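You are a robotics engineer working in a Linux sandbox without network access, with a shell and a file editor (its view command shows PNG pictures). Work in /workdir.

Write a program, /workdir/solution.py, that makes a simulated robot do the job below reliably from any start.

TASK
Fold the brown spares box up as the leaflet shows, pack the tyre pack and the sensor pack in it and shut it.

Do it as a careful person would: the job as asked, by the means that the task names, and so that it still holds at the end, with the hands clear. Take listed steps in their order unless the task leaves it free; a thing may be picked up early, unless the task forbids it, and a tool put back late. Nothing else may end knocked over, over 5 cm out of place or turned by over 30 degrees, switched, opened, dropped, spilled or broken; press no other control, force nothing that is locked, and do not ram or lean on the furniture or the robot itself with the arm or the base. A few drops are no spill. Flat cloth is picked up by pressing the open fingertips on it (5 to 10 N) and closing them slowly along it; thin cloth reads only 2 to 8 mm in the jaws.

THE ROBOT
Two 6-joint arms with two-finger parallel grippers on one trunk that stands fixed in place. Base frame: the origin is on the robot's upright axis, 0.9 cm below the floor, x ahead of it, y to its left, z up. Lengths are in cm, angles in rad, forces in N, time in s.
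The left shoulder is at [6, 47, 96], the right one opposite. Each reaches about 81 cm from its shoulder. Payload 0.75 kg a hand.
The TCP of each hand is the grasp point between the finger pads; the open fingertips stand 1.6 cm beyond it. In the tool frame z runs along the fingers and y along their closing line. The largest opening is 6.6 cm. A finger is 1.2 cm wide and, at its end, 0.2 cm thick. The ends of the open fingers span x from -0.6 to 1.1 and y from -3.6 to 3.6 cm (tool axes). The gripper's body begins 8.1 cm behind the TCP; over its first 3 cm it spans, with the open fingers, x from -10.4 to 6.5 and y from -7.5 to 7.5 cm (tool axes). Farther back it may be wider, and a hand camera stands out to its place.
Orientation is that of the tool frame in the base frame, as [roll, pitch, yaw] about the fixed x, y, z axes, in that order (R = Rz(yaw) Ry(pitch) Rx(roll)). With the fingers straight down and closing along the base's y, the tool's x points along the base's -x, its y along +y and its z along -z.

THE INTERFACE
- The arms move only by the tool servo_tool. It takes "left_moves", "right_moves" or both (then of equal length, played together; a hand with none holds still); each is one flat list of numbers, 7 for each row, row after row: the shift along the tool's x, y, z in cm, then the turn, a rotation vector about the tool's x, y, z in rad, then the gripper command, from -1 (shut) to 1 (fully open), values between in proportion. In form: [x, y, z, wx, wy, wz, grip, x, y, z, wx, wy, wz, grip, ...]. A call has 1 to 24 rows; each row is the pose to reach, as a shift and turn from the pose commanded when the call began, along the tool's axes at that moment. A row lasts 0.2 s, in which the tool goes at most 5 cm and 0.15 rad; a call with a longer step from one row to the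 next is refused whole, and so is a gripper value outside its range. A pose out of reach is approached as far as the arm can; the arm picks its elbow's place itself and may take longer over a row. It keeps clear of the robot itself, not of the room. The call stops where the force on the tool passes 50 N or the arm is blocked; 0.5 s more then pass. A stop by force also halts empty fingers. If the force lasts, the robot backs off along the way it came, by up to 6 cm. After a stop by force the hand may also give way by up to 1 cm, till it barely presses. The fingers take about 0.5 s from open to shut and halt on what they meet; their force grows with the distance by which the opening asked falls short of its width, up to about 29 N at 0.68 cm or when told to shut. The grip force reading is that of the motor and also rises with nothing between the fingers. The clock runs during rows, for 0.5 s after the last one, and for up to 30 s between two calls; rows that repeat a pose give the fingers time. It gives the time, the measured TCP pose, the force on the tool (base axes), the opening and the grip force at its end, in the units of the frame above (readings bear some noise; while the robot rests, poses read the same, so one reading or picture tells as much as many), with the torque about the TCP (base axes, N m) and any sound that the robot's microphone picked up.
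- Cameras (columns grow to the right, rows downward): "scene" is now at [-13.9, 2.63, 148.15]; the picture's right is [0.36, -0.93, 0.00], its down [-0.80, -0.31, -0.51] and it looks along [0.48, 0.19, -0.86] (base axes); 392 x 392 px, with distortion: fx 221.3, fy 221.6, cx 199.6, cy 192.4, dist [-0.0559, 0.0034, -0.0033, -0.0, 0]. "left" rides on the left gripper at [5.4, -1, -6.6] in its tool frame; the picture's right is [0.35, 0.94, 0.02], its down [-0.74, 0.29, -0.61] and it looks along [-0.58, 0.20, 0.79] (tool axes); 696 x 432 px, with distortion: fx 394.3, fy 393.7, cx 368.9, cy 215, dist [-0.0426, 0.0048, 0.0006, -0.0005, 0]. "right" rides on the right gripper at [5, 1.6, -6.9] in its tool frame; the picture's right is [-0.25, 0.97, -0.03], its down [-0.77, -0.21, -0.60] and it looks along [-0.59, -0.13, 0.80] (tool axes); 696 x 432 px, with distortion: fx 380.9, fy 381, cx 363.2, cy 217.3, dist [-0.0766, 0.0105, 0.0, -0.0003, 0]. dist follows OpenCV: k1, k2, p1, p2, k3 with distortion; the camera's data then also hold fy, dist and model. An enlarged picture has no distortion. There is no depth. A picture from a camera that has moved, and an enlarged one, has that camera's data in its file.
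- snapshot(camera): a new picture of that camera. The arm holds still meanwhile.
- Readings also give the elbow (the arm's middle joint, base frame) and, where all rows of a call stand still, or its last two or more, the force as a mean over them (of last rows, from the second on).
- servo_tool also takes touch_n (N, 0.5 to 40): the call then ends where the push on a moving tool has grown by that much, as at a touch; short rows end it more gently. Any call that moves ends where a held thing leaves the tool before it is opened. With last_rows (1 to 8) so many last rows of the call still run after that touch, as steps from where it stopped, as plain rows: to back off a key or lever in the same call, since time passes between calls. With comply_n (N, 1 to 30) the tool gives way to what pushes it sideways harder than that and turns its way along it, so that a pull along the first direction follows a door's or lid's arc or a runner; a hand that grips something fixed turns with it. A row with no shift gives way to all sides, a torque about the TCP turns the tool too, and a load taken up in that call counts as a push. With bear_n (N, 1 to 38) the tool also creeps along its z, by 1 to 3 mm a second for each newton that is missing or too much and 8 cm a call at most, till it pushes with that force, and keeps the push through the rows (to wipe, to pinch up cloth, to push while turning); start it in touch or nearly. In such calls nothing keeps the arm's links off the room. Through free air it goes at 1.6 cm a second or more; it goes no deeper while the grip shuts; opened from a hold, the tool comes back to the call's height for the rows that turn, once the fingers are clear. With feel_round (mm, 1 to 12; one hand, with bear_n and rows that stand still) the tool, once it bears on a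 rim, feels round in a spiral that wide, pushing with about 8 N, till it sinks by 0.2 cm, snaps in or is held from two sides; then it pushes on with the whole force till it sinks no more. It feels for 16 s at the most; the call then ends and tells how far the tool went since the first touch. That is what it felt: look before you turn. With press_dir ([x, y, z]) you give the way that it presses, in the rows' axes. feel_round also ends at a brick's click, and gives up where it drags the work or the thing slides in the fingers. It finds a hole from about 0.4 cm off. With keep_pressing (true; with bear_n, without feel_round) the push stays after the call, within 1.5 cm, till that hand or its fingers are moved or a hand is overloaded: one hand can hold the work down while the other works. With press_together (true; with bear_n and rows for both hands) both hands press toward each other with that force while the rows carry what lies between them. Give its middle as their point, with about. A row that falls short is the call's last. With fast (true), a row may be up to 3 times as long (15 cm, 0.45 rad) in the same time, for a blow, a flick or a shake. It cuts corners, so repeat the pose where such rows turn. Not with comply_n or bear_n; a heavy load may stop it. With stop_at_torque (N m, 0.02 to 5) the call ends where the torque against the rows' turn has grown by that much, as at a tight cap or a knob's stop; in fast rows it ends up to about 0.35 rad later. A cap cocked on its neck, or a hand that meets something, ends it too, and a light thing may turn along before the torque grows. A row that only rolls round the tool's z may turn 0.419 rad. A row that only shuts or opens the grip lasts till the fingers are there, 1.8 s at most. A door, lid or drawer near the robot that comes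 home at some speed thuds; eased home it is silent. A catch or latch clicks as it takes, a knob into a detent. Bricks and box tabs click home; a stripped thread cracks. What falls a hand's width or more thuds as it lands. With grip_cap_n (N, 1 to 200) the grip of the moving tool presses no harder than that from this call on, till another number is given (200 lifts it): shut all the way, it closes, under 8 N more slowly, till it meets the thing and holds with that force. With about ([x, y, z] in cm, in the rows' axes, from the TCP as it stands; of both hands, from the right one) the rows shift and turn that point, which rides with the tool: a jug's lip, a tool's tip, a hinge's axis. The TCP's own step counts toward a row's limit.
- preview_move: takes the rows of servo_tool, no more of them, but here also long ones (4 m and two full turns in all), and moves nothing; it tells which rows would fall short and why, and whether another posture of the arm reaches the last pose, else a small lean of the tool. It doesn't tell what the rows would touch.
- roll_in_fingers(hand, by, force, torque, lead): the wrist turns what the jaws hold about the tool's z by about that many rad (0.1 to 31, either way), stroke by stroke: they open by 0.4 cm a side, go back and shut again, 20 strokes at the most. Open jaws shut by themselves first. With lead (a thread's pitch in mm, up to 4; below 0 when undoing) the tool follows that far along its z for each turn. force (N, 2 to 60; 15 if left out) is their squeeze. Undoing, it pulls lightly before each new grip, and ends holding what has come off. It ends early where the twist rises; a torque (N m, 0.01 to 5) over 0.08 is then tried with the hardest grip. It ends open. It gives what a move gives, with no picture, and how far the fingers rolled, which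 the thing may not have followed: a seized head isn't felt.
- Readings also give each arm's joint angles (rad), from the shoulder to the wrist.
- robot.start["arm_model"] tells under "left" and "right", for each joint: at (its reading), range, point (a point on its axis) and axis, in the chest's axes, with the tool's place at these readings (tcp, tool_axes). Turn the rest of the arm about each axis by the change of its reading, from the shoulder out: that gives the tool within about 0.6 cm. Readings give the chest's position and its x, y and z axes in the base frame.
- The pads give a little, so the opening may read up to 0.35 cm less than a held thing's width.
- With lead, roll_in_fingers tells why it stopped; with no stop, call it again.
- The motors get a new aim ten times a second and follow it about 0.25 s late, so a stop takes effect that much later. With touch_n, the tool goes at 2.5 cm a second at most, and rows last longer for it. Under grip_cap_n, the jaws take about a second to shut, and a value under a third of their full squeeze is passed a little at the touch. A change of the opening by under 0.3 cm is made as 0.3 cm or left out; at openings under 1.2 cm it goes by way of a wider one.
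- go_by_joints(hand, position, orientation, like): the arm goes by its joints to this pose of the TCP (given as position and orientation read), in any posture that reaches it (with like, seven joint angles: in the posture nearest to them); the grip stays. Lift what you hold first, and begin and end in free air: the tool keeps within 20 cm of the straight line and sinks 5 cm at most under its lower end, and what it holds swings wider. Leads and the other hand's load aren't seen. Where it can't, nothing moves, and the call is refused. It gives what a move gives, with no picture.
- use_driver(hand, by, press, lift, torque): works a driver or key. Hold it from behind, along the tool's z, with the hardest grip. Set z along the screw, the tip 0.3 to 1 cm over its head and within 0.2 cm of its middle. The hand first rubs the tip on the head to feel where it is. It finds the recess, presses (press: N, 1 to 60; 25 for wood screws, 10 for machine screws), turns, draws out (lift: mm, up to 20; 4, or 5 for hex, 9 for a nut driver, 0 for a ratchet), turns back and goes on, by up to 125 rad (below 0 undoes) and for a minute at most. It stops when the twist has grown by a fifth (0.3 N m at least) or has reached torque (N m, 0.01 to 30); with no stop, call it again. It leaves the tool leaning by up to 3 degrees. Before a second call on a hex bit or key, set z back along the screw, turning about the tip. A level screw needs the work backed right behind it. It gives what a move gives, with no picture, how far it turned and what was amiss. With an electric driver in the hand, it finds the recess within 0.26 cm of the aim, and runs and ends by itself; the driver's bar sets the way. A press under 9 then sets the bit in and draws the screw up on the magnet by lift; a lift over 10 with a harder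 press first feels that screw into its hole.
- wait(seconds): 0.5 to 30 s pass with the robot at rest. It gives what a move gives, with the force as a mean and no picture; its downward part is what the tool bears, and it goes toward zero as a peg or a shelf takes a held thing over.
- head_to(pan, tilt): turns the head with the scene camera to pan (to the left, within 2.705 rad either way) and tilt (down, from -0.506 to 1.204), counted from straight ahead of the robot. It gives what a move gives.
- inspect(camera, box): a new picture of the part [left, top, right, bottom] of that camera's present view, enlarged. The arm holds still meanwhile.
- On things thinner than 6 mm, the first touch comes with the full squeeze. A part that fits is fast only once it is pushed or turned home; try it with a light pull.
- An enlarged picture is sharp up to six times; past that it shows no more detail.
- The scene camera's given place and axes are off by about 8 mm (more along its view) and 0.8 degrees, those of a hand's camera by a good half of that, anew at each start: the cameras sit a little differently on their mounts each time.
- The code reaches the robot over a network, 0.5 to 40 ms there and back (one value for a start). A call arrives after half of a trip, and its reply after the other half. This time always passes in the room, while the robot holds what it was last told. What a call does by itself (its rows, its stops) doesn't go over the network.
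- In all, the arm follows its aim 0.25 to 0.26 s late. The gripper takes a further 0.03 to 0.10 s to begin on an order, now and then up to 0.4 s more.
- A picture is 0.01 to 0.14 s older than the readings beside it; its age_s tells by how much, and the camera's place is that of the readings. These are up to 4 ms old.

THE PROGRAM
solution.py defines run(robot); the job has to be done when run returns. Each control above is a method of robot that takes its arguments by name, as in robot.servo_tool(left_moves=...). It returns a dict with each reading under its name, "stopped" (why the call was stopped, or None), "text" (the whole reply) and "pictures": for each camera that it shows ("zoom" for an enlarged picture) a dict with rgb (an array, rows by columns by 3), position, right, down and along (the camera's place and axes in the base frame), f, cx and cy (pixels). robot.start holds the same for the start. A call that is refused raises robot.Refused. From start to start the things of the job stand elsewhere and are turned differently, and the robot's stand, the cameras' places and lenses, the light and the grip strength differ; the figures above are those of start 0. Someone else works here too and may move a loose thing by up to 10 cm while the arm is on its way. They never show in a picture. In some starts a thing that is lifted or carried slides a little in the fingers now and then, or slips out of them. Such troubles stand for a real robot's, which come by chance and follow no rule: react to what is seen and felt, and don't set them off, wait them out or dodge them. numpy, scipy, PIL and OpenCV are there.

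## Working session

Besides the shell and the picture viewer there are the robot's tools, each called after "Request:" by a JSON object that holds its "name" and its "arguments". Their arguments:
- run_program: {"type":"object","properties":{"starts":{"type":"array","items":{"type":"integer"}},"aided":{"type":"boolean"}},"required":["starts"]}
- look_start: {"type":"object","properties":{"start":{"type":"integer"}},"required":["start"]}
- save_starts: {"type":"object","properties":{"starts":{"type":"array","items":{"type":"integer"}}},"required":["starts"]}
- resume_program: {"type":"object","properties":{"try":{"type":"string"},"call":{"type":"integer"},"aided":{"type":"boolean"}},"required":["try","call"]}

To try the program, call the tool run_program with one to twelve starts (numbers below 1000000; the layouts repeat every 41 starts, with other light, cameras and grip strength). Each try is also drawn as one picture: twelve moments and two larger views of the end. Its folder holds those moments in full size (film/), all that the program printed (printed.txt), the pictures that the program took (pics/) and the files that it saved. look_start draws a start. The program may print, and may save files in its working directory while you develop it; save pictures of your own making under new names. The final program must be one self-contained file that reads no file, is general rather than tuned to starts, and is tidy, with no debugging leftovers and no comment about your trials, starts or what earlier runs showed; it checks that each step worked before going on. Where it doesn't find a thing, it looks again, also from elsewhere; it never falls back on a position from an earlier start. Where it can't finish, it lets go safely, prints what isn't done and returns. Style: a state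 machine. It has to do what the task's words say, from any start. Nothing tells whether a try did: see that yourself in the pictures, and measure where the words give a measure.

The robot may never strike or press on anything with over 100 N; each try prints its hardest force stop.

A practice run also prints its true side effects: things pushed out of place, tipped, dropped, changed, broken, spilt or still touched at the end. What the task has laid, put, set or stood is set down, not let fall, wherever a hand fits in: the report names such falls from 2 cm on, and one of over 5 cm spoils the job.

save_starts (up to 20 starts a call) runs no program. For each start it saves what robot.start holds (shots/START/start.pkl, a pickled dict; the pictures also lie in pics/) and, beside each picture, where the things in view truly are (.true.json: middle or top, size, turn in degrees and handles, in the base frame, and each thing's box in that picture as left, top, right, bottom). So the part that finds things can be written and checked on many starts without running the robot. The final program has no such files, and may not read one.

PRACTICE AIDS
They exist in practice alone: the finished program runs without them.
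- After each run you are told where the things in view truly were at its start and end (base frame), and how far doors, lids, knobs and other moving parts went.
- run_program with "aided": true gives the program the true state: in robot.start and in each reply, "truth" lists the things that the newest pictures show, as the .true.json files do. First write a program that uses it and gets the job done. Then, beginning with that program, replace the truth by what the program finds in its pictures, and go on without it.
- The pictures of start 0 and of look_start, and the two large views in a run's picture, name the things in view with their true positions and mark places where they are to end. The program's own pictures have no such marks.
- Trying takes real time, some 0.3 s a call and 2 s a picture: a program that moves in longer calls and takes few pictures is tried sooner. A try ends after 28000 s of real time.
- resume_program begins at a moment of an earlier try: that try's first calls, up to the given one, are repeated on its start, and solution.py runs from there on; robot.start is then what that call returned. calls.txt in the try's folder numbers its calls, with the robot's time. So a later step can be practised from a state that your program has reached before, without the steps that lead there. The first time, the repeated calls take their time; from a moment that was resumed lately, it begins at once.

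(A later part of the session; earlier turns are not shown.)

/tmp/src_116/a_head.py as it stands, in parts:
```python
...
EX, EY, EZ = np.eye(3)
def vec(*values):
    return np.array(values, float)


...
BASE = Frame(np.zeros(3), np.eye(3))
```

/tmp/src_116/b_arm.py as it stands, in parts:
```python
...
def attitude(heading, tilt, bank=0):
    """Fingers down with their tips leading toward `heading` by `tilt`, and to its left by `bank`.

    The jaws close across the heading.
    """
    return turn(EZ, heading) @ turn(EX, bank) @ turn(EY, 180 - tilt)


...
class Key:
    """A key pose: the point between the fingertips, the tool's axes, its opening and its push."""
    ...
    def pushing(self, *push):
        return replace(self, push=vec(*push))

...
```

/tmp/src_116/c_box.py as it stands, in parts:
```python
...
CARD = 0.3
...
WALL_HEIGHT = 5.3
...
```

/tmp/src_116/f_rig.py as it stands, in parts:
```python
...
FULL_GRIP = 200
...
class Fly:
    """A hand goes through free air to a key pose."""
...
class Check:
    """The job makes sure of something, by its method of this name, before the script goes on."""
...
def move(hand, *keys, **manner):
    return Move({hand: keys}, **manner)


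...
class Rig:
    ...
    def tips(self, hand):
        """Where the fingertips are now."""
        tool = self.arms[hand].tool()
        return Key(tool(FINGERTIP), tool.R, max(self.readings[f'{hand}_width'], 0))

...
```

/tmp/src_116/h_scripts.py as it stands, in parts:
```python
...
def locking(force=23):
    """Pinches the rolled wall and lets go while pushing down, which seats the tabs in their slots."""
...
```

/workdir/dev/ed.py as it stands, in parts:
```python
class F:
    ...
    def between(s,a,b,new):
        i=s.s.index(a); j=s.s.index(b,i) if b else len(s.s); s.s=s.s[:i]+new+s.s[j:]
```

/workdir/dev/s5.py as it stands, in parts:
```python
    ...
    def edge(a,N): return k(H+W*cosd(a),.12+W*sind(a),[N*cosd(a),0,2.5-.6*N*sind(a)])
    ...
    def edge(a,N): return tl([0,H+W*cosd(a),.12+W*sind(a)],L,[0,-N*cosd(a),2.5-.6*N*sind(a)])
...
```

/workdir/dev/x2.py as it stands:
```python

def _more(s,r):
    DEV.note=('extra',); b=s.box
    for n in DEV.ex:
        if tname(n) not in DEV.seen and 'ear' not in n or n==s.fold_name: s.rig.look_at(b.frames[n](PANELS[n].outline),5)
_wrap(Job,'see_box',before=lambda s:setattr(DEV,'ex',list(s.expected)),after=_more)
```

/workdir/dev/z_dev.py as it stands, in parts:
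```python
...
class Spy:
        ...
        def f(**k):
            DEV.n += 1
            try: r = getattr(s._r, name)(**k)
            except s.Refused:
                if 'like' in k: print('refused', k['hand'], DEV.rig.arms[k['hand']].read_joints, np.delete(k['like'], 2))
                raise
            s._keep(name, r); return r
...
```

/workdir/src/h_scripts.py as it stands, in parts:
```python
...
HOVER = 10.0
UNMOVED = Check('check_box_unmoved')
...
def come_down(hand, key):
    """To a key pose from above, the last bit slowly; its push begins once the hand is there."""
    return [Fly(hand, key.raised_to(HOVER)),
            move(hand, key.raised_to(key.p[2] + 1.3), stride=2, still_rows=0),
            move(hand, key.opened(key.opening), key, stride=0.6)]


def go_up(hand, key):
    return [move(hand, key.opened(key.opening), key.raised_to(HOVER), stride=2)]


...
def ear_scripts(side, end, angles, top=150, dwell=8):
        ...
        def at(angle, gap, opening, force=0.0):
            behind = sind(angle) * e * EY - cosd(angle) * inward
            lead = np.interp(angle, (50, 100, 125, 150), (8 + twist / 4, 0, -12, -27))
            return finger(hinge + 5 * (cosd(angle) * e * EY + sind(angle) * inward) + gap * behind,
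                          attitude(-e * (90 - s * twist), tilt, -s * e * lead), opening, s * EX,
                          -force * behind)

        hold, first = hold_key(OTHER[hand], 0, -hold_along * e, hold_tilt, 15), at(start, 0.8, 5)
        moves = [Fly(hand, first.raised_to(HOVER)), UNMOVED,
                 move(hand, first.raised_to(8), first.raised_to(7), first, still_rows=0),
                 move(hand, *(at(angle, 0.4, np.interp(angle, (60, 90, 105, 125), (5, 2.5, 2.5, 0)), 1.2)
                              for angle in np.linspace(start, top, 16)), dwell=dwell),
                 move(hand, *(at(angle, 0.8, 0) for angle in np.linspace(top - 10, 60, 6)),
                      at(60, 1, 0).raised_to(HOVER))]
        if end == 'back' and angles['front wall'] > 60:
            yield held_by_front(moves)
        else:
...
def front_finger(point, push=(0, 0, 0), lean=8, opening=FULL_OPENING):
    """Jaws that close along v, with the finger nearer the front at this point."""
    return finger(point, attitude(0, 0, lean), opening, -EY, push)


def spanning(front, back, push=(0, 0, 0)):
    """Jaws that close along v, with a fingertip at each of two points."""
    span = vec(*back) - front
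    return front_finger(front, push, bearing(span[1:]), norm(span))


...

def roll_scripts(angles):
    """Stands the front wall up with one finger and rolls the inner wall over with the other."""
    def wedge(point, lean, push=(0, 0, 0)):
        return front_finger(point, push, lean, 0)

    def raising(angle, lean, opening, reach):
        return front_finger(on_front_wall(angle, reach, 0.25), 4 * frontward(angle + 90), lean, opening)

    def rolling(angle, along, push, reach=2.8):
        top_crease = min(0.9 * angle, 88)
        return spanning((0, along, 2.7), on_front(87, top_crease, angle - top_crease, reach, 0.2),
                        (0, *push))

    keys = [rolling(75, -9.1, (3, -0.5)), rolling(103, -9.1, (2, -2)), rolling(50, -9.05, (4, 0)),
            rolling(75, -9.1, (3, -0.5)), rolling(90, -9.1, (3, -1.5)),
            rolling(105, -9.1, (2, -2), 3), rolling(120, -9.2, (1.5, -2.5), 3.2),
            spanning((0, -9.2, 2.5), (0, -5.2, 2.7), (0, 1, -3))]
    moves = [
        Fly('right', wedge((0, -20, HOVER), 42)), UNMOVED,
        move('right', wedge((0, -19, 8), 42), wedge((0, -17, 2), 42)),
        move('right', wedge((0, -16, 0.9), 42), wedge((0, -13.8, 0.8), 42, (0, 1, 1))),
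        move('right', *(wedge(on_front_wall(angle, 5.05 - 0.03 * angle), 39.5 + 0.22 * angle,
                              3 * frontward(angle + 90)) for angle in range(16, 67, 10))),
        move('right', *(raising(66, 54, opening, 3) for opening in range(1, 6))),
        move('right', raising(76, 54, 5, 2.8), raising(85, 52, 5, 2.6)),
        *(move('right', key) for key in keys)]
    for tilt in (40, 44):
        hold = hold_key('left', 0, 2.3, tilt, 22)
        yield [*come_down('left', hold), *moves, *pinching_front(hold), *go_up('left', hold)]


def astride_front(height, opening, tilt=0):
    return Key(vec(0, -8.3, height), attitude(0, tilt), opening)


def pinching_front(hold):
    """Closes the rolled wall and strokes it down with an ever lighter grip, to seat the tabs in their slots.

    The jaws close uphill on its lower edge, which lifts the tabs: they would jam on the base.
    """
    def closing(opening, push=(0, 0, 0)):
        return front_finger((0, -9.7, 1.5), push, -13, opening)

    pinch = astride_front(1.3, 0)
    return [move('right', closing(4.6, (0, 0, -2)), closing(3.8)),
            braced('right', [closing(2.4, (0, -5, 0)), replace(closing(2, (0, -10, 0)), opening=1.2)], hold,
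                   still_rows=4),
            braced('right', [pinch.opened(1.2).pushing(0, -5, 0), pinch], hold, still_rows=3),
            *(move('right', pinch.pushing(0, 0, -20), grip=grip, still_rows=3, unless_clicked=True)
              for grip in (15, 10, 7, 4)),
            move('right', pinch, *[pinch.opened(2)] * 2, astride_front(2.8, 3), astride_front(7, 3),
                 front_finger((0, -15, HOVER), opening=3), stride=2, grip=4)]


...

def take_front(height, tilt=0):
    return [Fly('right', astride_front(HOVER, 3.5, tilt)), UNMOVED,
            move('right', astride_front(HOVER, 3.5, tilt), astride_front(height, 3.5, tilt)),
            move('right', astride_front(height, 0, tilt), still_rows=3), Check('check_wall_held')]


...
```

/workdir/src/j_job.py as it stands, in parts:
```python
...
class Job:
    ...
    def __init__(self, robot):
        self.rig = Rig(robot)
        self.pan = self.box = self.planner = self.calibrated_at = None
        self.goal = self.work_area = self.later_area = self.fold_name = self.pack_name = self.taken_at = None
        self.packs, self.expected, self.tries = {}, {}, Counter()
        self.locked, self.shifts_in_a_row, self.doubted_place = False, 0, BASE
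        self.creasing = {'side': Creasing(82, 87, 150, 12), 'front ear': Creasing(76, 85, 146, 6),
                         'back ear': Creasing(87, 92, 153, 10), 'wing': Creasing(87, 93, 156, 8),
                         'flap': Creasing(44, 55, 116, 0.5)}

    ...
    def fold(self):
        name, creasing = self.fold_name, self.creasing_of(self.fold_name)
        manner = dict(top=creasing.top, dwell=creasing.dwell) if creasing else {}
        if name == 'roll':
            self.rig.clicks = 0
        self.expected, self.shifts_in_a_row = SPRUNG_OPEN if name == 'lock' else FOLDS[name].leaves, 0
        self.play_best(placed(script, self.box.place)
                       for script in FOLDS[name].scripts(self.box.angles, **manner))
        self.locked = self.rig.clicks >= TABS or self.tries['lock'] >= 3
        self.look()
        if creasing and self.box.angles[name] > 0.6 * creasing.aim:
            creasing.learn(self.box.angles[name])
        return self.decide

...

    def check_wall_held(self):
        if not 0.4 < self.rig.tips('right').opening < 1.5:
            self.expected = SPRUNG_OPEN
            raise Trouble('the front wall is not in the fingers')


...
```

```bash
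cd /workdir; cat dev/ed.py; cat dev/z_dev.py | head -120; cat dev/o dev/f
```

```text
class F:
    def __init__(s,n):
        import glob; s.p=(glob.glob(f'/workdir/src/{n}_*.py') or [f'/workdir/dev/{n}'])[0]; s.s=open(s.p).read()
    def __enter__(s): return s
    def __exit__(s,t,*a):
        if t is None: open(s.p,'w').write(s.s)
    def sub(s,a,b):
        assert s.s.count(a)==1,(s.s.count(a),a); s.s=s.s.replace(a,b)
    def between(s,a,b,new):
        i=s.s.index(a); j=s.s.index(b,i) if b else len(s.s); s.s=s.s[:i]+new+s.s[j:]

# ======== development wrapper ========
import builtins, pickle, time, traceback
np.set_printoptions(precision=2, suppress=True, linewidth=170)
_OUT = open('out.txt', 'w')
def print(*a): builtins.print('#%d' % DEV.n, re.sub(r' \(the readings are.*', '', ' '.join(map(str, a))), file=_OUT, flush=True)
class Halt(BaseException): pass
class DEV: states = {}; resume = None; until = None; film = (); halt = False; n = 0; t = 0; T = {}; log = []; seen = []; rig = None; job = None; note = ('',)
class Spy:
    def __init__(s, robot):
        s._r = robot; s.start = robot.start; s.Refused = robot.Refused; s._keep('start', robot.start)
    def _keep(s, name, r):
        DEV.t = r.get('t', DEV.t)
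        for t in r.get('truth', []): DEV.T[t['name']] = t
        DEV.seen = [t['name'] for t in r.get('truth', [])]
        x = [l for l in r['text'].split('\n') if l and not l.startswith(('t:', 'left_', 'right_', 'chest', 'head', 'truth', 'left joints', 'right joints'))]
        x = [l for l in x if 'held thing' not in l and not l.startswith(('stops so far', 'stopped in'))]
        if x and not r['pictures']: print('  MSG', str(x)[:200])
        if r['pictures'] and name != 'start':
            pics = {}
            for c, p in r['pictures'].items():
                pics[c] = dict(p); pics[c]['rgb'] = cv2.imencode('.png', np.asarray(p['rgb'], np.uint8))[1]
            rig = DEV.rig; job = DEV.job
            DEV.log.append(dict(n=DEV.n, pics=pics, T=dict(DEV.T), seen=DEV.seen, note=DEV.note,
                readings={k: v for k, v in rig.readings.items() if k not in ('pictures', 'truth', 'arm_model')},
                se2=(rig.scene_error.p, rig.scene_error.R), cc=dict(rig.card_colours), cal={h: (a.zero_errors, a.camera_error) for h, a in rig.arms.items()},
                box=job and job.box and (job.box.place.p, job.box.place.yaw, dict(job.box.angles))))
    def __getattr__(s, name):
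        def f(**k):
            DEV.n += 1
            try: r = getattr(s._r, name)(**k)
            except s.Refused:
                if 'like' in k: print('refused', k['hand'], DEV.rig.arms[k['hand']].read_joints, np.delete(k['like'], 2))
                raise
            s._keep(name, r); return r
        return f
_init = Rig.__init__
def _i(s, robot): DEV.rig = s; _init(s, robot)
Rig.__init__ = _i
def true_place():
    t = DEV.T['brown spares box']; c = vec(*t['centre'][:2]); a = []
    for n, (u, v) in (('lid flap', (0, 30.2)), ('left lid wing', (-8.2, 22.08)), ('right lid wing', (8.2, 22.08)), ('lid', (0, 13.95))):
        x = DEV.T.get('brown spares box ' + n)
        if x and x['name'] in DEV.seen and abs(x['pivot'][2] - t['centre'][2]) < .3: a.append((bearing(vec(*x['pivot'][:2]) - c) - bearing((u, v)), v * v))
    yaw = np.average([x[0] for x in a], weights=[x[1] for x in a]) if a else t['yaw']
    return Frame.level(*c, (t['centre'][2] + sum(t['foot_top_z'])) / 3 - .15, float(np.clip(yaw, t['yaw'] - .5, t['yaw'] + .5)))
SHORT = {'near side': 'nS', 'far side': 'fS', 'near back ear': 'nB', 'far back ear': 'fB', 'near front ear': 'nF', 'far front ear': 'fF', 'front wall': 'FW', 'wall top': 'WT', 'inner wall': 'IW', 'near wing': 'nW', 'far wing': 'fW', 'flap': 'FL', 'back wall': 'BW', 'lid': 'LID'}
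def tname(n): return 'brown spares box ' + n.replace('near', 'left').replace('far', 'right').replace('wing', 'lid wing').replace('flap', 'lid flap')
def true_angles(): return {n: DEV.T[tname(n)]['now'] for n in SHORT if tname(n) in DEV.T}
_run = globals().get('run')
def run(robot):
    t0 = time.time()
    try: (globals().get('main') or _run)(Spy(robot))
    except Halt: pass
    except Exception: print(traceback.format_exc(limit=-4)[-900:])
    print('sim %.0f real %.0f cpu %.0f' % (DEV.t, time.time() - t0, time.process_time()))
    pickle.dump(DEV.log, open('log.pkl', 'wb')); pickle.dump(DEV.states, open('states.pkl', 'wb'))

def _wrap(cls, name, before=None, after=None):
    f = getattr(cls, name)
    def g(s, *a, **k):
        if before: before(s)
        r = f(s, *a, **k)
        if after: after(s, r)
        return r
    g.__name__ = name; setattr(cls, name, g)
DEV.last = {}; DEV.off = None; DEV.place = None
def _cal(s, r):
    if s.planner and DEV.T:
        DEV.off = s.box.place @ true_place().inverse(); print('cal', true_place().change_to(s.box.place)[[0, 1, 2, 5]])
    if s.planner: print('leaflet', s.rig.room.leaflet.p[:2].round(), round(s.rig.room.leaflet.yaw))
def _dec(s, r):
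    T = true_angles() if DEV.T else {}; o = []
    for n, k in SHORT.items():
        a = s.box.angles[n]; t = T.get(n, a); l = DEV.last.get(n, (0, 0))
        if abs(a - l[0]) > 4 or abs(t - l[1]) > 4: DEV.last[n] = (a, t); o.append('%s=%.0f' % (k, a) + ('(%.0f)' % t if abs(a - t) > 3.5 else ''))
    p = s.box.place
    if DEV.place is None or p.distance(DEV.place) > .5: o.append('at %.1f %.1f %.0f' % (*p.p[:2], p.yaw))
    DEV.place = p
    if DEV.off:
        e = (DEV.off @ true_place()).change_to(p)[[0, 1, 5]]
        if abs(e[:2]).max() > .35 or abs(e[2]) > 1: o.append('ERR%s' % e)
    nm = r and r.__name__
    print(*o, '>', {'fold': s.fold_name, 'shift': s.goal and 'shift %.0f %.0f %.0f' % (*s.goal.p[:2], s.goal.yaw)}.get(nm) or '%s %s' % (nm, s.pack_name in s.packs and (s.pack_name[0] + str(s.packs[s.pack_name].place.p[:2].round()))))
_wrap(Job, '__init__', after=lambda s, r: setattr(DEV, 'job', s))
_wrap(Job, 'calibrate', after=_cal); _wrap(Job, 'decide', after=_dec)
for _n in ('survey', 'calibrate', 'see_box', 'see_packs', 'check_box_unmoved', 'check_pack_unmoved'):
    _wrap(Job, _n, before=lambda s, n=_n: setattr(DEV, 'note', (n, s.fold_name, s.pack_name, dict(s.expected))))


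def _f(f): return f and (f.p, f.R)
def save_state(s):
    r = s.rig
    DEV.states[DEV.n] = pickle.dumps(dict(arms={h: (a.zero_errors, a.camera_error) for h, a in r.arms.items()}, se2=_f(r.scene_error), cc=r.card_colours, pan=s.pan,
        room=(r.room.height, r.room.table, _f(r.room.leaflet)), box=(_f(s.box.place), s.box.angles), clicks=r.clicks, locked=s.locked,
        packs={n: (_f(p.place), p.size) for n, p in s.packs.items()}, tries=dict(s.tries), off=_f(DEV.off), T=DEV.T,
        creasing={n: vars(c) for n, c in s.creasing.items()}))
def load_state(s):
    d = pickle.loads(DEV.resume); r = s.rig; DEV.resume = None
    for h, a in r.arms.items(): a.zero_errors, a.camera_error = d['arms'][h]
    s.pan = d.get('pan', .15); r.card_colours = d.get('cc', dict(scene=(.31, -.35), left=(.25, -.35), right=(.1, -.35))); r.room = Room(*d['room'][:2], Frame(*d['room'][2])); s.box = Box(Frame(*d['box'][0]), d['box'][1])
    r.clicks = d['clicks']; s.locked = d['locked']; s.packs = {n: Pack(Frame(*f), z) for n, (f, z) in d['packs'].items()}
    DEV.off = d['off'] and Frame(*d['off']); DEV.T = {**d['T'], **DEV.T}
    c = r.look_around().camera; r.scene_error = Frame(*d['se2']) if 'se2' in d else c.inverse() @ Frame(*d['se']) @ c; r.overview.camera @= r.scene_error
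    s.planner = Planner(r.room); s.calibrated_at = s.box.place
    return s.look
_survey = Job.survey
def survey(s): return load_state(s) if DEV.resume else _survey(s)
Job.survey = survey
def _until(s, r):
    if DEV.until and DEV.until(s): raise Halt
_wrap(Job, 'decide', before=save_state, after=_until)
def shot(s, tag='', box=None):
    DEV.note = ('film', tag); j = DEV.job
    s.look_at(j.box.place(np.array(DEV.view or [[-12, -17, 0], [12, 14, 7]], float)), 0)
    T = true_angles(); o = []
    for n, k in SHORT.items():
        if n in T and abs(T[n] - DEV.shown.get(n, j.box.angles[n])) > 1.5: DEV.shown[n] = T[n]; o.append('%s=%.0f' % (k, T[n]))
    if DEV.off:
        e = j.box.place.change_to(DEV.off @ true_place())[[0, 1, 5]]
#!/bin/bash
# o [n] [lines]: print out.txt of the last n runs, and keep their logs in /tmp/data
mkdir -p /tmp/data
for r in $(ls -d /workdir/runs/* | tail -${1:-1}); do b=$(basename $r); echo "== $b"; [ -f $r/log.pkl ] && mv $r/log.pkl /tmp/data/$b.pkl; [ -f $r/states.pkl ] && mv $r/states.pkl /tmp/data/$b.st; cut -c1-220 $r/out.txt | head -${2:-70}; done
#!/usr/bin/env python3
# f run [cols] [size] [slice] [note]: contact sheet of a run's film pictures
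import sys; sys.path.insert(0,'/workdir/dev')
from L import *
a=sys.argv[1:]+[None]*5; S=int(a[2] or 300); ims=[]
for name,Lg in logs(a[0]):
    E=[e for e in Lg if e['note'] and e['note'][0]==(a[4] or 'film')]
    if a[3]: E=eval('E['+a[3]+']') if ':' in a[3] else [e for e in E if e['n'] in eval(a[3]+',')]
    for e in E:
        im=cv2.resize(e['pic']['rgb'],(S,S),interpolation=cv2.INTER_AREA if S<392 else cv2.INTER_CUBIC); cv2.putText(im,str(e['n']),(3,14),0,.5,(255,255,0)); ims.append(im)
sheet(ims,int(a[1] or 5),'/tmp/a.png'); print(len(ims))
```

```bash
cd /workdir; cat > /tmp/e.py <<'EOF'
import sys; sys.path.insert(0,'dev'); from ed import F
with F('h') as f:
    f.sub('''def roll_scripts(angles):
    """Stands the front wall up with one finger and rolls the inner wall over with the other."""
''','''def roll_scripts(angles, worn=False):
    """Stands the front wall up with one finger and rolls the inner wall over with the other.

    A fresh crease needs all the leverage; a worn one would let so low a fingertip under the wall's edge.
    """
''')
    f.between('    keys = [rolling(75, -9.1','    moves = [','''    def closing(front, back, push=(0, 0, 0)):
        return spanning(vec(0, *front) + rise * EZ, vec(0, *back) + rise * EZ, (1 - rise) * vec(*push))

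    rise = 0.9 * worn
    keys = [rolling(75, -9.1, (3, -0.5)), rolling(103, -9.1, (2, -2)), rolling(50, -9.05, (4, 0)),
            rolling(75, -9.1, (3, -0.5)), rolling(90, -9.1, (3, -1.5)),
            rolling(105, -9.1, (2, -2), 3), rolling(120, -9.2, (1.5, -2.5), 3.2),
            closing((-9.2, 2.5 - 0.7 * rise), (-5.2 - 0.3 * rise, 2.7 - 0.7 * rise), (0, 1, -3)),
            closing((-9.3, 1.6), (-5.9 - 0.5 * rise, 1.3 + 0.3 * rise), (0, 1, -4)),
            closing((-9.2, 1.4), (-6.8 - 0.2 * rise, 1.2), (0, 0, -2)),
            closing((-9.1, 1.3), (-7.6, 1.2)), wedge((0, -8.3, 1.2 + rise), -3)]
''')
    f.sub("*moves, *pinching_front(hold), *go_up","*moves, *locking(1.3 + rise), *go_up")
    f.between('def pinching_front','def take_front','''def locking(height):
    """Pinches the rolled wall and lets go while pushing down, which seats the tabs in their slots."""
    steps = []
    for grip, height in ((FULL_GRIP, height), (14, height), (FULL_GRIP, max(height, 1.8))):
        pinch, loose = astride_front(height, 0), astride_front(height + 0.2, 1.8)
        pressed = pinch.pushing(0, 0, -min(13 * height, 23))
        step = partial(move, 'right', grip=grip, unless_clicked=True)
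        steps += [step(pinch, still_rows=5), Check('note_pinch'),
                  step(*[pressed] * 4, replace(pressed, opening=1.3), still_rows=3), step(loose)]
    return [*steps, move('right', loose, astride_front(2.8, 3), astride_front(7, 3),
                         front_finger((0, -15, HOVER), opening=3), stride=2)]


def lock_scripts(angles, closed=False):
    """For tabs that haven't clicked: presses on the wall's top if the wall is closed, else pinches it."""
    if closed:
        for heading in (90, -90, 50):
            on_top = Key(vec(0, -8.05, WALL_HEIGHT + CARD), attitude(heading, 0), 0, -24 * EZ)
            fly, *down = come_down('right', on_top)
            yield [fly, UNMOVED, *down, move('right', on_top, still_rows=3), *go_up('right', on_top)]
    else:
        yield [Fly('right', astride_front(HOVER, 5)), UNMOVED,
               move('right', astride_front(HOVER, 5), astride_front(1.2, 5)),
               move('right', *(astride_front(1.2, opening) for opening in (4, 3, 2, 1))), *locking(1.3)]


''')
with F('j') as f:
    f.sub('''        self.locked, self.shifts_in_a_row, self.doubted_place = False, 0, BASE
''','''        self.shifts_in_a_row, self.doubted_place = 0, BASE
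        self.wall_worn = self.wall_closed = self.locked = False
''')
    f.sub('''        if name == 'roll':
            self.rig.clicks = 0
''','''        if name == 'roll':
            manner, self.rig.clicks = dict(worn=self.wall_worn), 0
        if name == 'lock':
            manner = dict(closed=self.wall_closed)
        self.wall_closed = False
''')
    f.sub("self.tries['lock'] >= 3","self.tries['lock'] >= 5")
    f.sub('''    def check_wall_held(self):''','''    def note_pinch(self):
        self.wall_worn = True
        self.wall_closed |= self.rig.tips('right').opening < 1.3

    def check_wall_held(self):''')
EOF
python3 /tmp/e.py; sed -n 120,170p dev/z_dev.py; ls /tmp/data | tail -20
dev/rs 122_start60 431 "DEV.film=('roll','lock',); DEV.only='right'; DEV.below=2.5; DEV.view=[[-12,-17,0],[12,2,9]]; DEV.until=lambda s: s.locked" x2.py
```

```text
        e = j.box.place.change_to(DEV.off @ true_place())[[0, 1, 5]]
        if abs(e - DEV.shown.get('e', 0)).max() > .3: o.append('moved%s' % e.round(1)); DEV.shown['e'] = e
    for h, a in s.arms.items():
        if a.key and not s.is_parked(h) and h[0] in tag:
            o.append('%s d%s F%s' % (h[0], ((s.tips(h).p - a.key.p) @ j.box.place.R).round(1), (vec(*s.readings[h + '_force']) @ j.box.place.R).round().astype(int)) + (' w%.1f' % s.tips(h).opening) * (h == 'right'))
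    print('   ', *o)
DEV.view = None; DEV.shown = {}; DEV.rows = 24
_follow = Rig.follow
def follow(s, step):
    global ROWS_PER_CALL
    on = DEV.job.planner and (DEV.state in DEV.film or DEV.state == 'fold' and DEV.job.fold_name in DEV.film)
    if not on: return _follow(s, step)
    ROWS_PER_CALL = DEV.rows; c = s.call
    def call(name, **k):
        r = c(name, **k)
        if name == 'servo_tool' and (DEV.only is None or DEV.only in step.paths) and min(DEV.job.box.place.local(s.tips(h).p)[2] for h in step.paths) < DEV.below: shot(s, ''.join(h[0] for h in step.paths))
        return r
    s.call = call
    try: _follow(s, step)
    finally: del s.call; ROWS_PER_CALL = 24
Rig.follow = follow; DEV.only = None; DEV.below = 8
_ct = Job.count_try
def count_try(s, state):
    DEV.state = state; DEV.shown = {}
    if state == 'recover' and DEV.halt: shot(s.rig, 'lr'); raise Halt
    _ct(s, state)
Job.count_try = count_try
120_start64.pkl
120_start64.st
121_start64.pkl
121_start64.st
122_start54.pkl
122_start54.st
122_start60.pkl
122_start60.st
122_start64.pkl
122_start64.st
122_start66.pkl
122_start66.st
122_start83.pkl
122_start83.st
123_start60.pkl
123_start60.st
124_start54.pkl
124_start54.st
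126_start60.pkl
126_start60.st
/workdir/runs/122_start60
```

Request:
{"name": "resume_program", "arguments": {"try": "122_start60", "call": 431, "aided": true}}

```text
start 60: the program ran to its end; ended at 1003 s after 215 calls; force stops 1, the hardest at 50 N; side effects: none; picture: runs/127_start60/film.png
truly, at the start (base frame, cm): brown spares box middle [31.2, 11.1, 73.9], turned 5.0 degrees; tyre pack middle [43.9, -13.5, 74.6], turned -33.0 degrees; brown spares box inside top [31.2, 11.3, 74.0], turned 5.0 degrees; sensor pack middle [33.2, -37.3, 74.6], turned 112.0 degrees; brown spares box right side middle [42.5, 12.0, 73.9], turned to -0.0 degrees (shut 90.0, open 0.0); brown spares box back wall middle [30.3, 22.4, 73.9], turned to -0.0 degrees (shut 90.0, open 0.0); brown spares box front wall middle [32.1, -0.2, 73.9], turned to -0.0 degrees (shut 90.0, open 0.0); brown spares box right back ear middle [41.6, 23.2, 73.9], turned to 0.0 degrees (shut 90.0, open 0.0); brown spares box left side middle [20.0, 10.2, 73.9], turned to -0.0 degrees (shut 90.0, open 0.0); brown spares box right front ear middle [43.4, 0.8, 73.9], turned to -0.0 degrees (shut 90.0, open 0.0); brown spares box wall top middle [32.4, -3.2, 73.9], turned to -0.0 degrees (shut 90.0, open 0.0); brown spares box inner wall middle [32.6, -6.1, 73.9], turned to -0.0 degrees (shut 90.0, open 0.0); brown spares box left front ear middle [20.9, -1.0, 73.9], turned to -0.0 degrees (shut 90.0, open 0.0); brown spares box lid middle [29.5, 33.1, 73.9], turned to 0.0 degrees (shut 90.0, open 0.0); brown spares box right lid wing middle [39.7, 34.3, 73.9], turned to 0.0 degrees (shut 90.0, open 0.0); spares box leaflet middle [66.0, 15.6, 87.0], turned -68.0 degrees
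truly, at the end (base frame, cm): brown spares box middle [41.5, -12.6, 73.9], turned 3.0 degrees; tyre pack middle [56.7, -40.7, 74.6], turned 7.0 degrees; brown spares box inside top [41.5, -12.5, 74.0], turned 3.0 degrees; sensor pack middle [26.7, -42.7, 74.6], turned 108.0 degrees; brown spares box lid flap middle [39.7, 17.8, 82.1], turned to -0.7 degrees (shut 90.0, open 0.0); brown spares box wall top middle [42.0, -21.0, 79.2], turned to 90.0 degrees (shut 90.0, open 0.0); brown spares box front wall middle [42.0, -21.3, 76.5], turned to 89.7 degrees (shut 90.0, open 0.0); brown spares box inner wall middle [42.0, -20.6, 76.5], turned to 89.2 degrees (shut 90.0, open 0.0); brown spares box left side middle [32.8, -13.1, 76.5], turned to 89.2 degrees (shut 90.0, open 0.0)
truly, parts that move: brown spares box right side turns from 90 (shut) to 0 (open) degrees: -0 at the start, -0 to 89.5 on the way, 89.2 at the end; brown spares box back wall turns from 90 (shut) to 0 (open) degrees: -0 at the start, -1.1 to 3.6 on the way, -0.5 at the end; brown spares box front wall turns from 90 (shut) to 0 (open) degrees: -0 at the start, -0 to 91.8 on the way, 89.7 at the end; brown spares box right back ear turns from 90 (shut) to 0 (open) degrees: 0 at the start, 0 to 59 on the way, 59 at the end; brown spares box left side turns from 90 (shut) to 0 (open) degrees: -0 at the start, -0 to 89.5 on the way, 89.2 at the end; brown spares box right front ear turns from 90 (shut) to 0 (open) degrees: -0 at the start, -0 to 110 on the way, 89.6 at the end; brown spares box wall top turns from 90 (shut) to 0 (open) degrees: -0 at the start, -0 to 107.5 on the way, 90 at the end; brown spares box inner wall turns from 90 (shut) to 0 (open) degrees: -0 at the start, -0 to 110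 on the way, 89.2 at the end
```

```bash
cd /workdir; dev/q 1 '> front'
```

```text
== runs/127_start60
#435 nS=78 fS=79 FW=18 LID=22 at 42.1 -11.6 6 > front
#454 FW=15 WT=65(61) > roll
#461 nS=80 FW=17 WT=61 r d[-0.1 0. -0. ] F[-7 0 4] w0.0
#463 r d[0. 0.2 0.1] F[-9 -3 4] w0.0
#476 nS=89 fS=89 FW=88 WT=89 IW=63 r d[-0.2 0.4 -0.1] F[-3 -1 1] w3.4
#478 r d[-0.2 0.4 -0.1] F[-5 -3 -3] w3.4
#480 WT=92 IW=67 r d[0.1 0.4 0.5] F[10 8 -7] w2.5
#482 IW=68 r d[0.1 0.7 0.6] F[ 9 9 -8] w2.2
#484 r d[0.1 0.6 0.7] F[ 8 7 -6] w2.1
#486 r d[0.1 0.6 0.6] F[10 9 -8] w2.1
#488 IW=70 r d[0.1 0.6 0.6] F[ 3 4 16] w2.0
#490 r d[0.1 0.6 0.6] F[ 7 6 -9] w2.0
#492 r d[0.1 0.6 0.8] F[-4 2 2] w2.0
#494 WT=91 r d[0.1 0.6 0.6] F[ 4 4 16] w2.1
#496 r d[0. 0.6 0.4] F[ 6 6 -9] w2.1
#498 IW=72 r d[0. 0.6 0.2] F[ 7 6 -13] w2.0
#500 r d[0.1 0.5 0.2] F[ 7 6 19] w1.9
#508 nS=83 fS=85 FW=50 WT=101(62) IW=0(42) > roll
#515 nS=86 WT=62 IW=42 r d[-0. 0.1 0.1] F[-8 -1 6] w0.0
#517 r d[0. 0.4 0.3] F[-9 -2 4] w0.0
#537 nS=88 fS=88 FW=89 WT=80 IW=88 r d[ 0.1 0.3 -0.2] F[ 6 4 13] w1.7
#541 r d[ 0.1 0.3 -0.1] F[ 5 5 13] w1.6
#545 IW=90 r d[-0.1 0.3 -0.2] F[ 7 6 13] w1.6
#553 FW=89 WT=68(79) IW=98(90) > lock
#557 WT=79 IW=90 r d[ 0. 0.3 -0. ] F[1 1 2] w5.0
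#559 r d[ 0. 0.2 -0.1] F[-1 -1 3] w1.8
#561 r d[-0.1 0.2 -0.2] F[ 6 3 -3] w1.8
#563 IW=92 r d[-0.1 0.2 -0.4] F[ 6 3 16] w1.8
#565 WT=76 IW=94 r d[-0.2 0.1 -0.1] F[ 8 4 -5] w1.7
#567 r d[-0.1 0.1 0. ] F[3 1 3] w1.7
#569 moved[-0.2 -0.3 -0.7] r d[-0.4 0. -0.8] F[ 5 2 10] w1.7
#571 moved[-0.1 -0.4 -0.3] r d[-0.4 -0.2 -0.3] F[ 3 2 -5] w1.8
#573 WT=72 IW=101 moved[-0.2 -0.3 -0.7] r d[-0.5 -0.1 -0.4] F[ 1 0 -7] w1.4
#575 IW=103 r d[-0.5 -0.2 -0.8] F[ 2 2 19] w1.3
#577 r d[-0.6 -0.4 -0.3] F[-1 -1 -6] w1.8
#582 fS=90 WT=73 IW=99(103) at 41.8 -11.8 5 > lock
#586 WT=71 IW=103 r d[-0.1 0. 0.1] F[2 2 3] w5.0
#588 r d[-0.2 0. -0.1] F[1 0 3] w1.3
#590 r d[-0.3 -0. -0.1] F[-1 1 -3] w1.2
#592 IW=105 r d[-0.7 -0.3 -1. ] F[-1 -1 2] w2.2
#592 fold: stopped in row 8 (right hand): the force on the tool passed its limit at 50 N
#597 > lock
#607 > lock
#611 WT=71 IW=104 r d[-0. 0.1 0.1] F[1 1 4] w5.0
#613 r d[ 0. 0.1 -0. ] F[5 3 3] w1.3
#615 moved[-0.1 -0. -0.4] r d[-0.1 0. -0.1] F[ 4 2 -4] w1.2
#617 IW=109 r d[-0.6 -0.1 -0.9] F[3 1 9] w1.3
#619 r d[-0.6 -0.2 -0.3] F[-1 -1 -6] w1.9
#621 r d[-0.3 -0. -0.1] F[1 0 3] w1.0
#623 r d[-0.6 -0.1 -1. ] F[ 3 3 10] w1.3
#625 r d[-0.4 -0.1 -0.3] F[ 5 2 -5] w1.7
#627 moved[0. 0.1 0. ] r d[-0.4 -0. -0.3] F[ 5 4 -6] w0.8
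#629 WT=76 IW=103 moved[-0.2 -0. -0.4] r d[-1. -0.3 -1.5] F[ 2 2 10] w1.4
#631 nS=89 WT=78 IW=101 r d[-0.7 -0.1 -0.4] F[ 0 0 -5] w1.7
#636 WT=79 > lock
#640 MSG ['heard: click, click']
#646 nS=88 WT=81(90) IW=98(89) LID=27 > near back ear
#646 sim 1001 real 370 cpu 28
```

```bash
cd /workdir; cat > /tmp/e.py <<'EOF'
import sys; sys.path.insert(0,'dev'); from ed import F
with F('h') as f:
    f.between('def locking','    return [*steps','''def locking(height):
    """Pinches the rolled wall and lets go while pushing down, which seats the tabs in their slots.

    The push at letting go is too light to throw the fingertips onto the base.
    """
    steps = [Check('note_wall_worn')]
    for grip, height in ((FULL_GRIP, height), (14, max(height, 1.8)), (FULL_GRIP, height)):
        pinch, loose = astride_front(height, 0), astride_front(height + 0.2, 1.8)
        hard, light = pinch.pushing(0, 0, -20), pinch.pushing(0, 0, -12.5 * (height - 0.4))
        step = partial(move, 'right', grip=grip, unless_clicked=True)
        steps += [step(pinch, still_rows=5),
                  step(*[hard] * 4, light, light, replace(light, opening=1.3), still_rows=3), step(loose)]
''')
    f.sub('''def lock_scripts(angles, closed=False):
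    """For tabs that haven't clicked: presses on the wall's top if the wall is closed, else pinches it."""
    if closed:''','''def lock_scripts(angles, from_above=False):
    """For tabs that haven't clicked: presses on the rolled wall's top, or pinches it again."""
    if from_above:''')
with F('j') as f:
    f.sub("self.wall_worn = self.wall_closed = self.locked","self.wall_worn = self.locked")
    f.sub('''dict(closed=self.wall_closed)
        self.wall_closed = False
''','''dict(from_above=self.tries[name] % 2 == 1)
''')
    f.sub("self.tries['lock'] >= 5","self.tries['lock'] >= 7")
    f.sub("'recover': 14}","'lock': 10, 'recover': 14}")
    f.between('    def note_pinch','    def check_wall_held','''    def note_wall_worn(self):
        self.wall_worn = True

''')
EOF
python3 /tmp/e.py; echo "DEV.film=('roll','lock',); DEV.only='right'; DEV.below=2.2; DEV.view=[[-12,-17,0],[12,2,9]]; DEV.until=lambda s: s.locked" > /tmp/S
dev/rs 122_start54 392 "$(cat /tmp/S)" x2.py
```

```text
/workdir/runs/122_start54
```

Request:
{"name": "resume_program", "arguments": {"try": "122_start54", "call": 392, "aided": true}}

```text
start 54: the program ran to its end; ended at 789 s after 82 calls; force stops 0; side effects: none; picture: runs/128_start54/film.png
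truly, at the start (base frame, cm): brown spares box middle [32.4, 9.2, 73.2], turned -16.0 degrees; tyre pack middle [50.4, -21.5, 74.0], turned -26.0 degrees; brown spares box inside top [32.5, 9.4, 73.3], turned -16.0 degrees; sensor pack middle [30.5, -18.0, 73.9], turned 65.0 degrees; brown spares box back wall middle [35.5, 20.1, 73.2], turned to -0.0 degrees (shut 90.0, open 0.0); brown spares box left side middle [21.5, 12.3, 73.2], turned to -0.0 degrees (shut 90.0, open 0.0); brown spares box left back ear middle [24.6, 23.1, 73.2], turned to 0.0 degrees (shut 90.0, open 0.0); brown spares box right side middle [43.3, 6.1, 73.2], turned to -0.0 degrees (shut 90.0, open 0.0); brown spares box inner wall middle [27.7, -7.4, 73.2], turned to -0.0 degrees (shut 90.0, open 0.0); brown spares box right front ear middle [40.2, -4.7, 73.2], turned to -0.0 degrees (shut 90.0, open 0.0); brown spares box right back ear middle [46.3, 17.0, 73.2], turned to 0.0 degrees (shut 90.0, open 0.0); brown spares box wall top middle [28.5, -4.6, 73.2], turned to -0.0 degrees (shut 90.0, open 0.0); brown spares box front wall middle [29.3, -1.7, 73.2], turned to -0.0 degrees (shut 90.0, open 0.0); brown spares box lid middle [38.4, 30.5, 73.2], turned to 0.0 degrees (shut 90.0, open 0.0); brown spares box left lid wing middle [28.6, 33.6, 73.2], turned to 0.0 degrees (shut 90.0, open 0.0); brown spares box right lid wing middle [48.4, 28.0, 73.2], turned to 0.0 degrees (shut 90.0, open 0.0)
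truly, at the end (base frame, cm): brown spares box middle [42.8, -11.2, 73.2], turned 6.0 degrees; tyre pack middle [52.8, -39.3, 74.0], turned -170.0 degrees; brown spares box inside top [42.8, -11.1, 73.3], turned 6.0 degrees; sensor pack middle [30.4, -36.4, 73.9], turned 23.0 degrees; brown spares box lid flap middle [39.5, 19.4, 80.8], turned to 1.2 degrees (shut 90.0, open 0.0); brown spares box wall top middle [43.7, -19.6, 78.5], turned to 90.4 degrees (shut 90.0, open 0.0); brown spares box front wall middle [43.7, -19.9, 75.8], turned to 89.5 degrees (shut 90.0, open 0.0); brown spares box inner wall middle [43.7, -19.2, 75.8], turned to 88.9 degrees (shut 90.0, open 0.0); brown spares box right front ear middle [49.4, -18.9, 75.9], turned to 89.6 degrees (shut 90.0, open 0.0); brown spares box left side middle [34.2, -12.2, 75.9], turned to 89.2 degrees (shut 90.0, open 0.0)
truly, parts that move: brown spares box back wall turns from 90 (shut) to 0 (open) degrees: -0 at the start, -1.2 to 4.5 on the way, -0.7 at the end; brown spares box left side turns from 90 (shut) to 0 (open) degrees: -0 at the start, -0 to 143.6 on the way, 89.2 at the end; brown spares box left back ear turns from 90 (shut) to 0 (open) degrees: 0 at the start, -20.5 to 153.8 on the way, 87.3 at the end; brown spares box right side turns from 90 (shut) to 0 (open) degrees: -0 at the start, -0 to 147 on the way, 89.2 at the end; brown spares box inner wall turns from 90 (shut) to 0 (open) degrees: -0 at the start, -0 to 112.4 on the way, 88.9 at the end; brown spares box right front ear turns from 90 (shut) to 0 (open) degrees: -0 at the start, -28.5 to 142.2 on the way, 89.6 at the end; brown spares box right back ear turns from 90 (shut) to 0 (open) degrees: 0 at the start, -28.4 to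 156.5 on the way, 93.2 at the end; brown spares box wall top turns from 90 (shut) to 0 (open) degrees: -0 at the start, -0 to 100.2 on the way, 90.4 at the end
```

```bash
cd /workdir; dev/q 1 '> front'
```

```text
== runs/128_start54
#397 nS=77 fS=80 FW=18 LID=22 at 42.5 -11.8 6 > front
#416 WT=62(57) > roll
#423 nS=78 FW=17 WT=57 r d[0.1 0. 0.1] F[-7 -1 5] w0.0
#425 r d[-0. 0.2 0.1] F[-8 -1 4] w0.0
#438 nS=90 fS=90 FW=90 WT=98 IW=51 r d[0. 0.4 0.2] F[-7 -6 6] w3.5
#440 WT=93 IW=68 r d[-0. 0.4 0.3] F[-3 -4 1] w2.2
#442 FW=89 WT=89 IW=74 r d[-0. 0.3 0.3] F[11 8 -7] w2.1
#444 nS=89 WT=77 IW=91 r d[-0. 0.5 0.4] F[10 9 -2] w1.7
#446 WT=70 IW=110 r d[0. 0.1 0.5] F[9 6 0] w0.8
#448 WT=68 IW=112 r d[0. 0.1 0.4] F[ 9 6 -1] w0.8
#450 WT=69 IW=109 r d[0.1 0.1 0.4] F[-4 -1 1] w1.3
#464 nS=86 fS=90 FW=91 WT=80 IW=98 > lock
#468 MSG ['heard: click, click']
#474 WT=80(90) IW=98(89) > near back ear
#474 sim 787 real 144 cpu 16
```

```bash
cd /workdir; cp -r src /tmp/src_129; dev/mk; python3 dev/lint.py; awk 'length>110' solution.py; dev/rs - - "" x2.py
```

```text
unused arg roll_scripts angles
unused arg lock_scripts angles
unused arg back_wall_scripts angles
unused arg shut_scripts angles
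2441 lines; >110: [] 110
['# How far each soft joint gives: per N m of weight, per N m of push, and to its own friction.', "# Outer corners of the gripper's body and the wrist, in tool axes from the fingertips.", '# Glare bleaches the card, so what is very bright counts as warm, too.', "# Summed over an area, this gives the drop in warmth across the area's outline.", '# -- what is known', '# -- states', '# -- parts of the states', '# -- checks within scripts']
```

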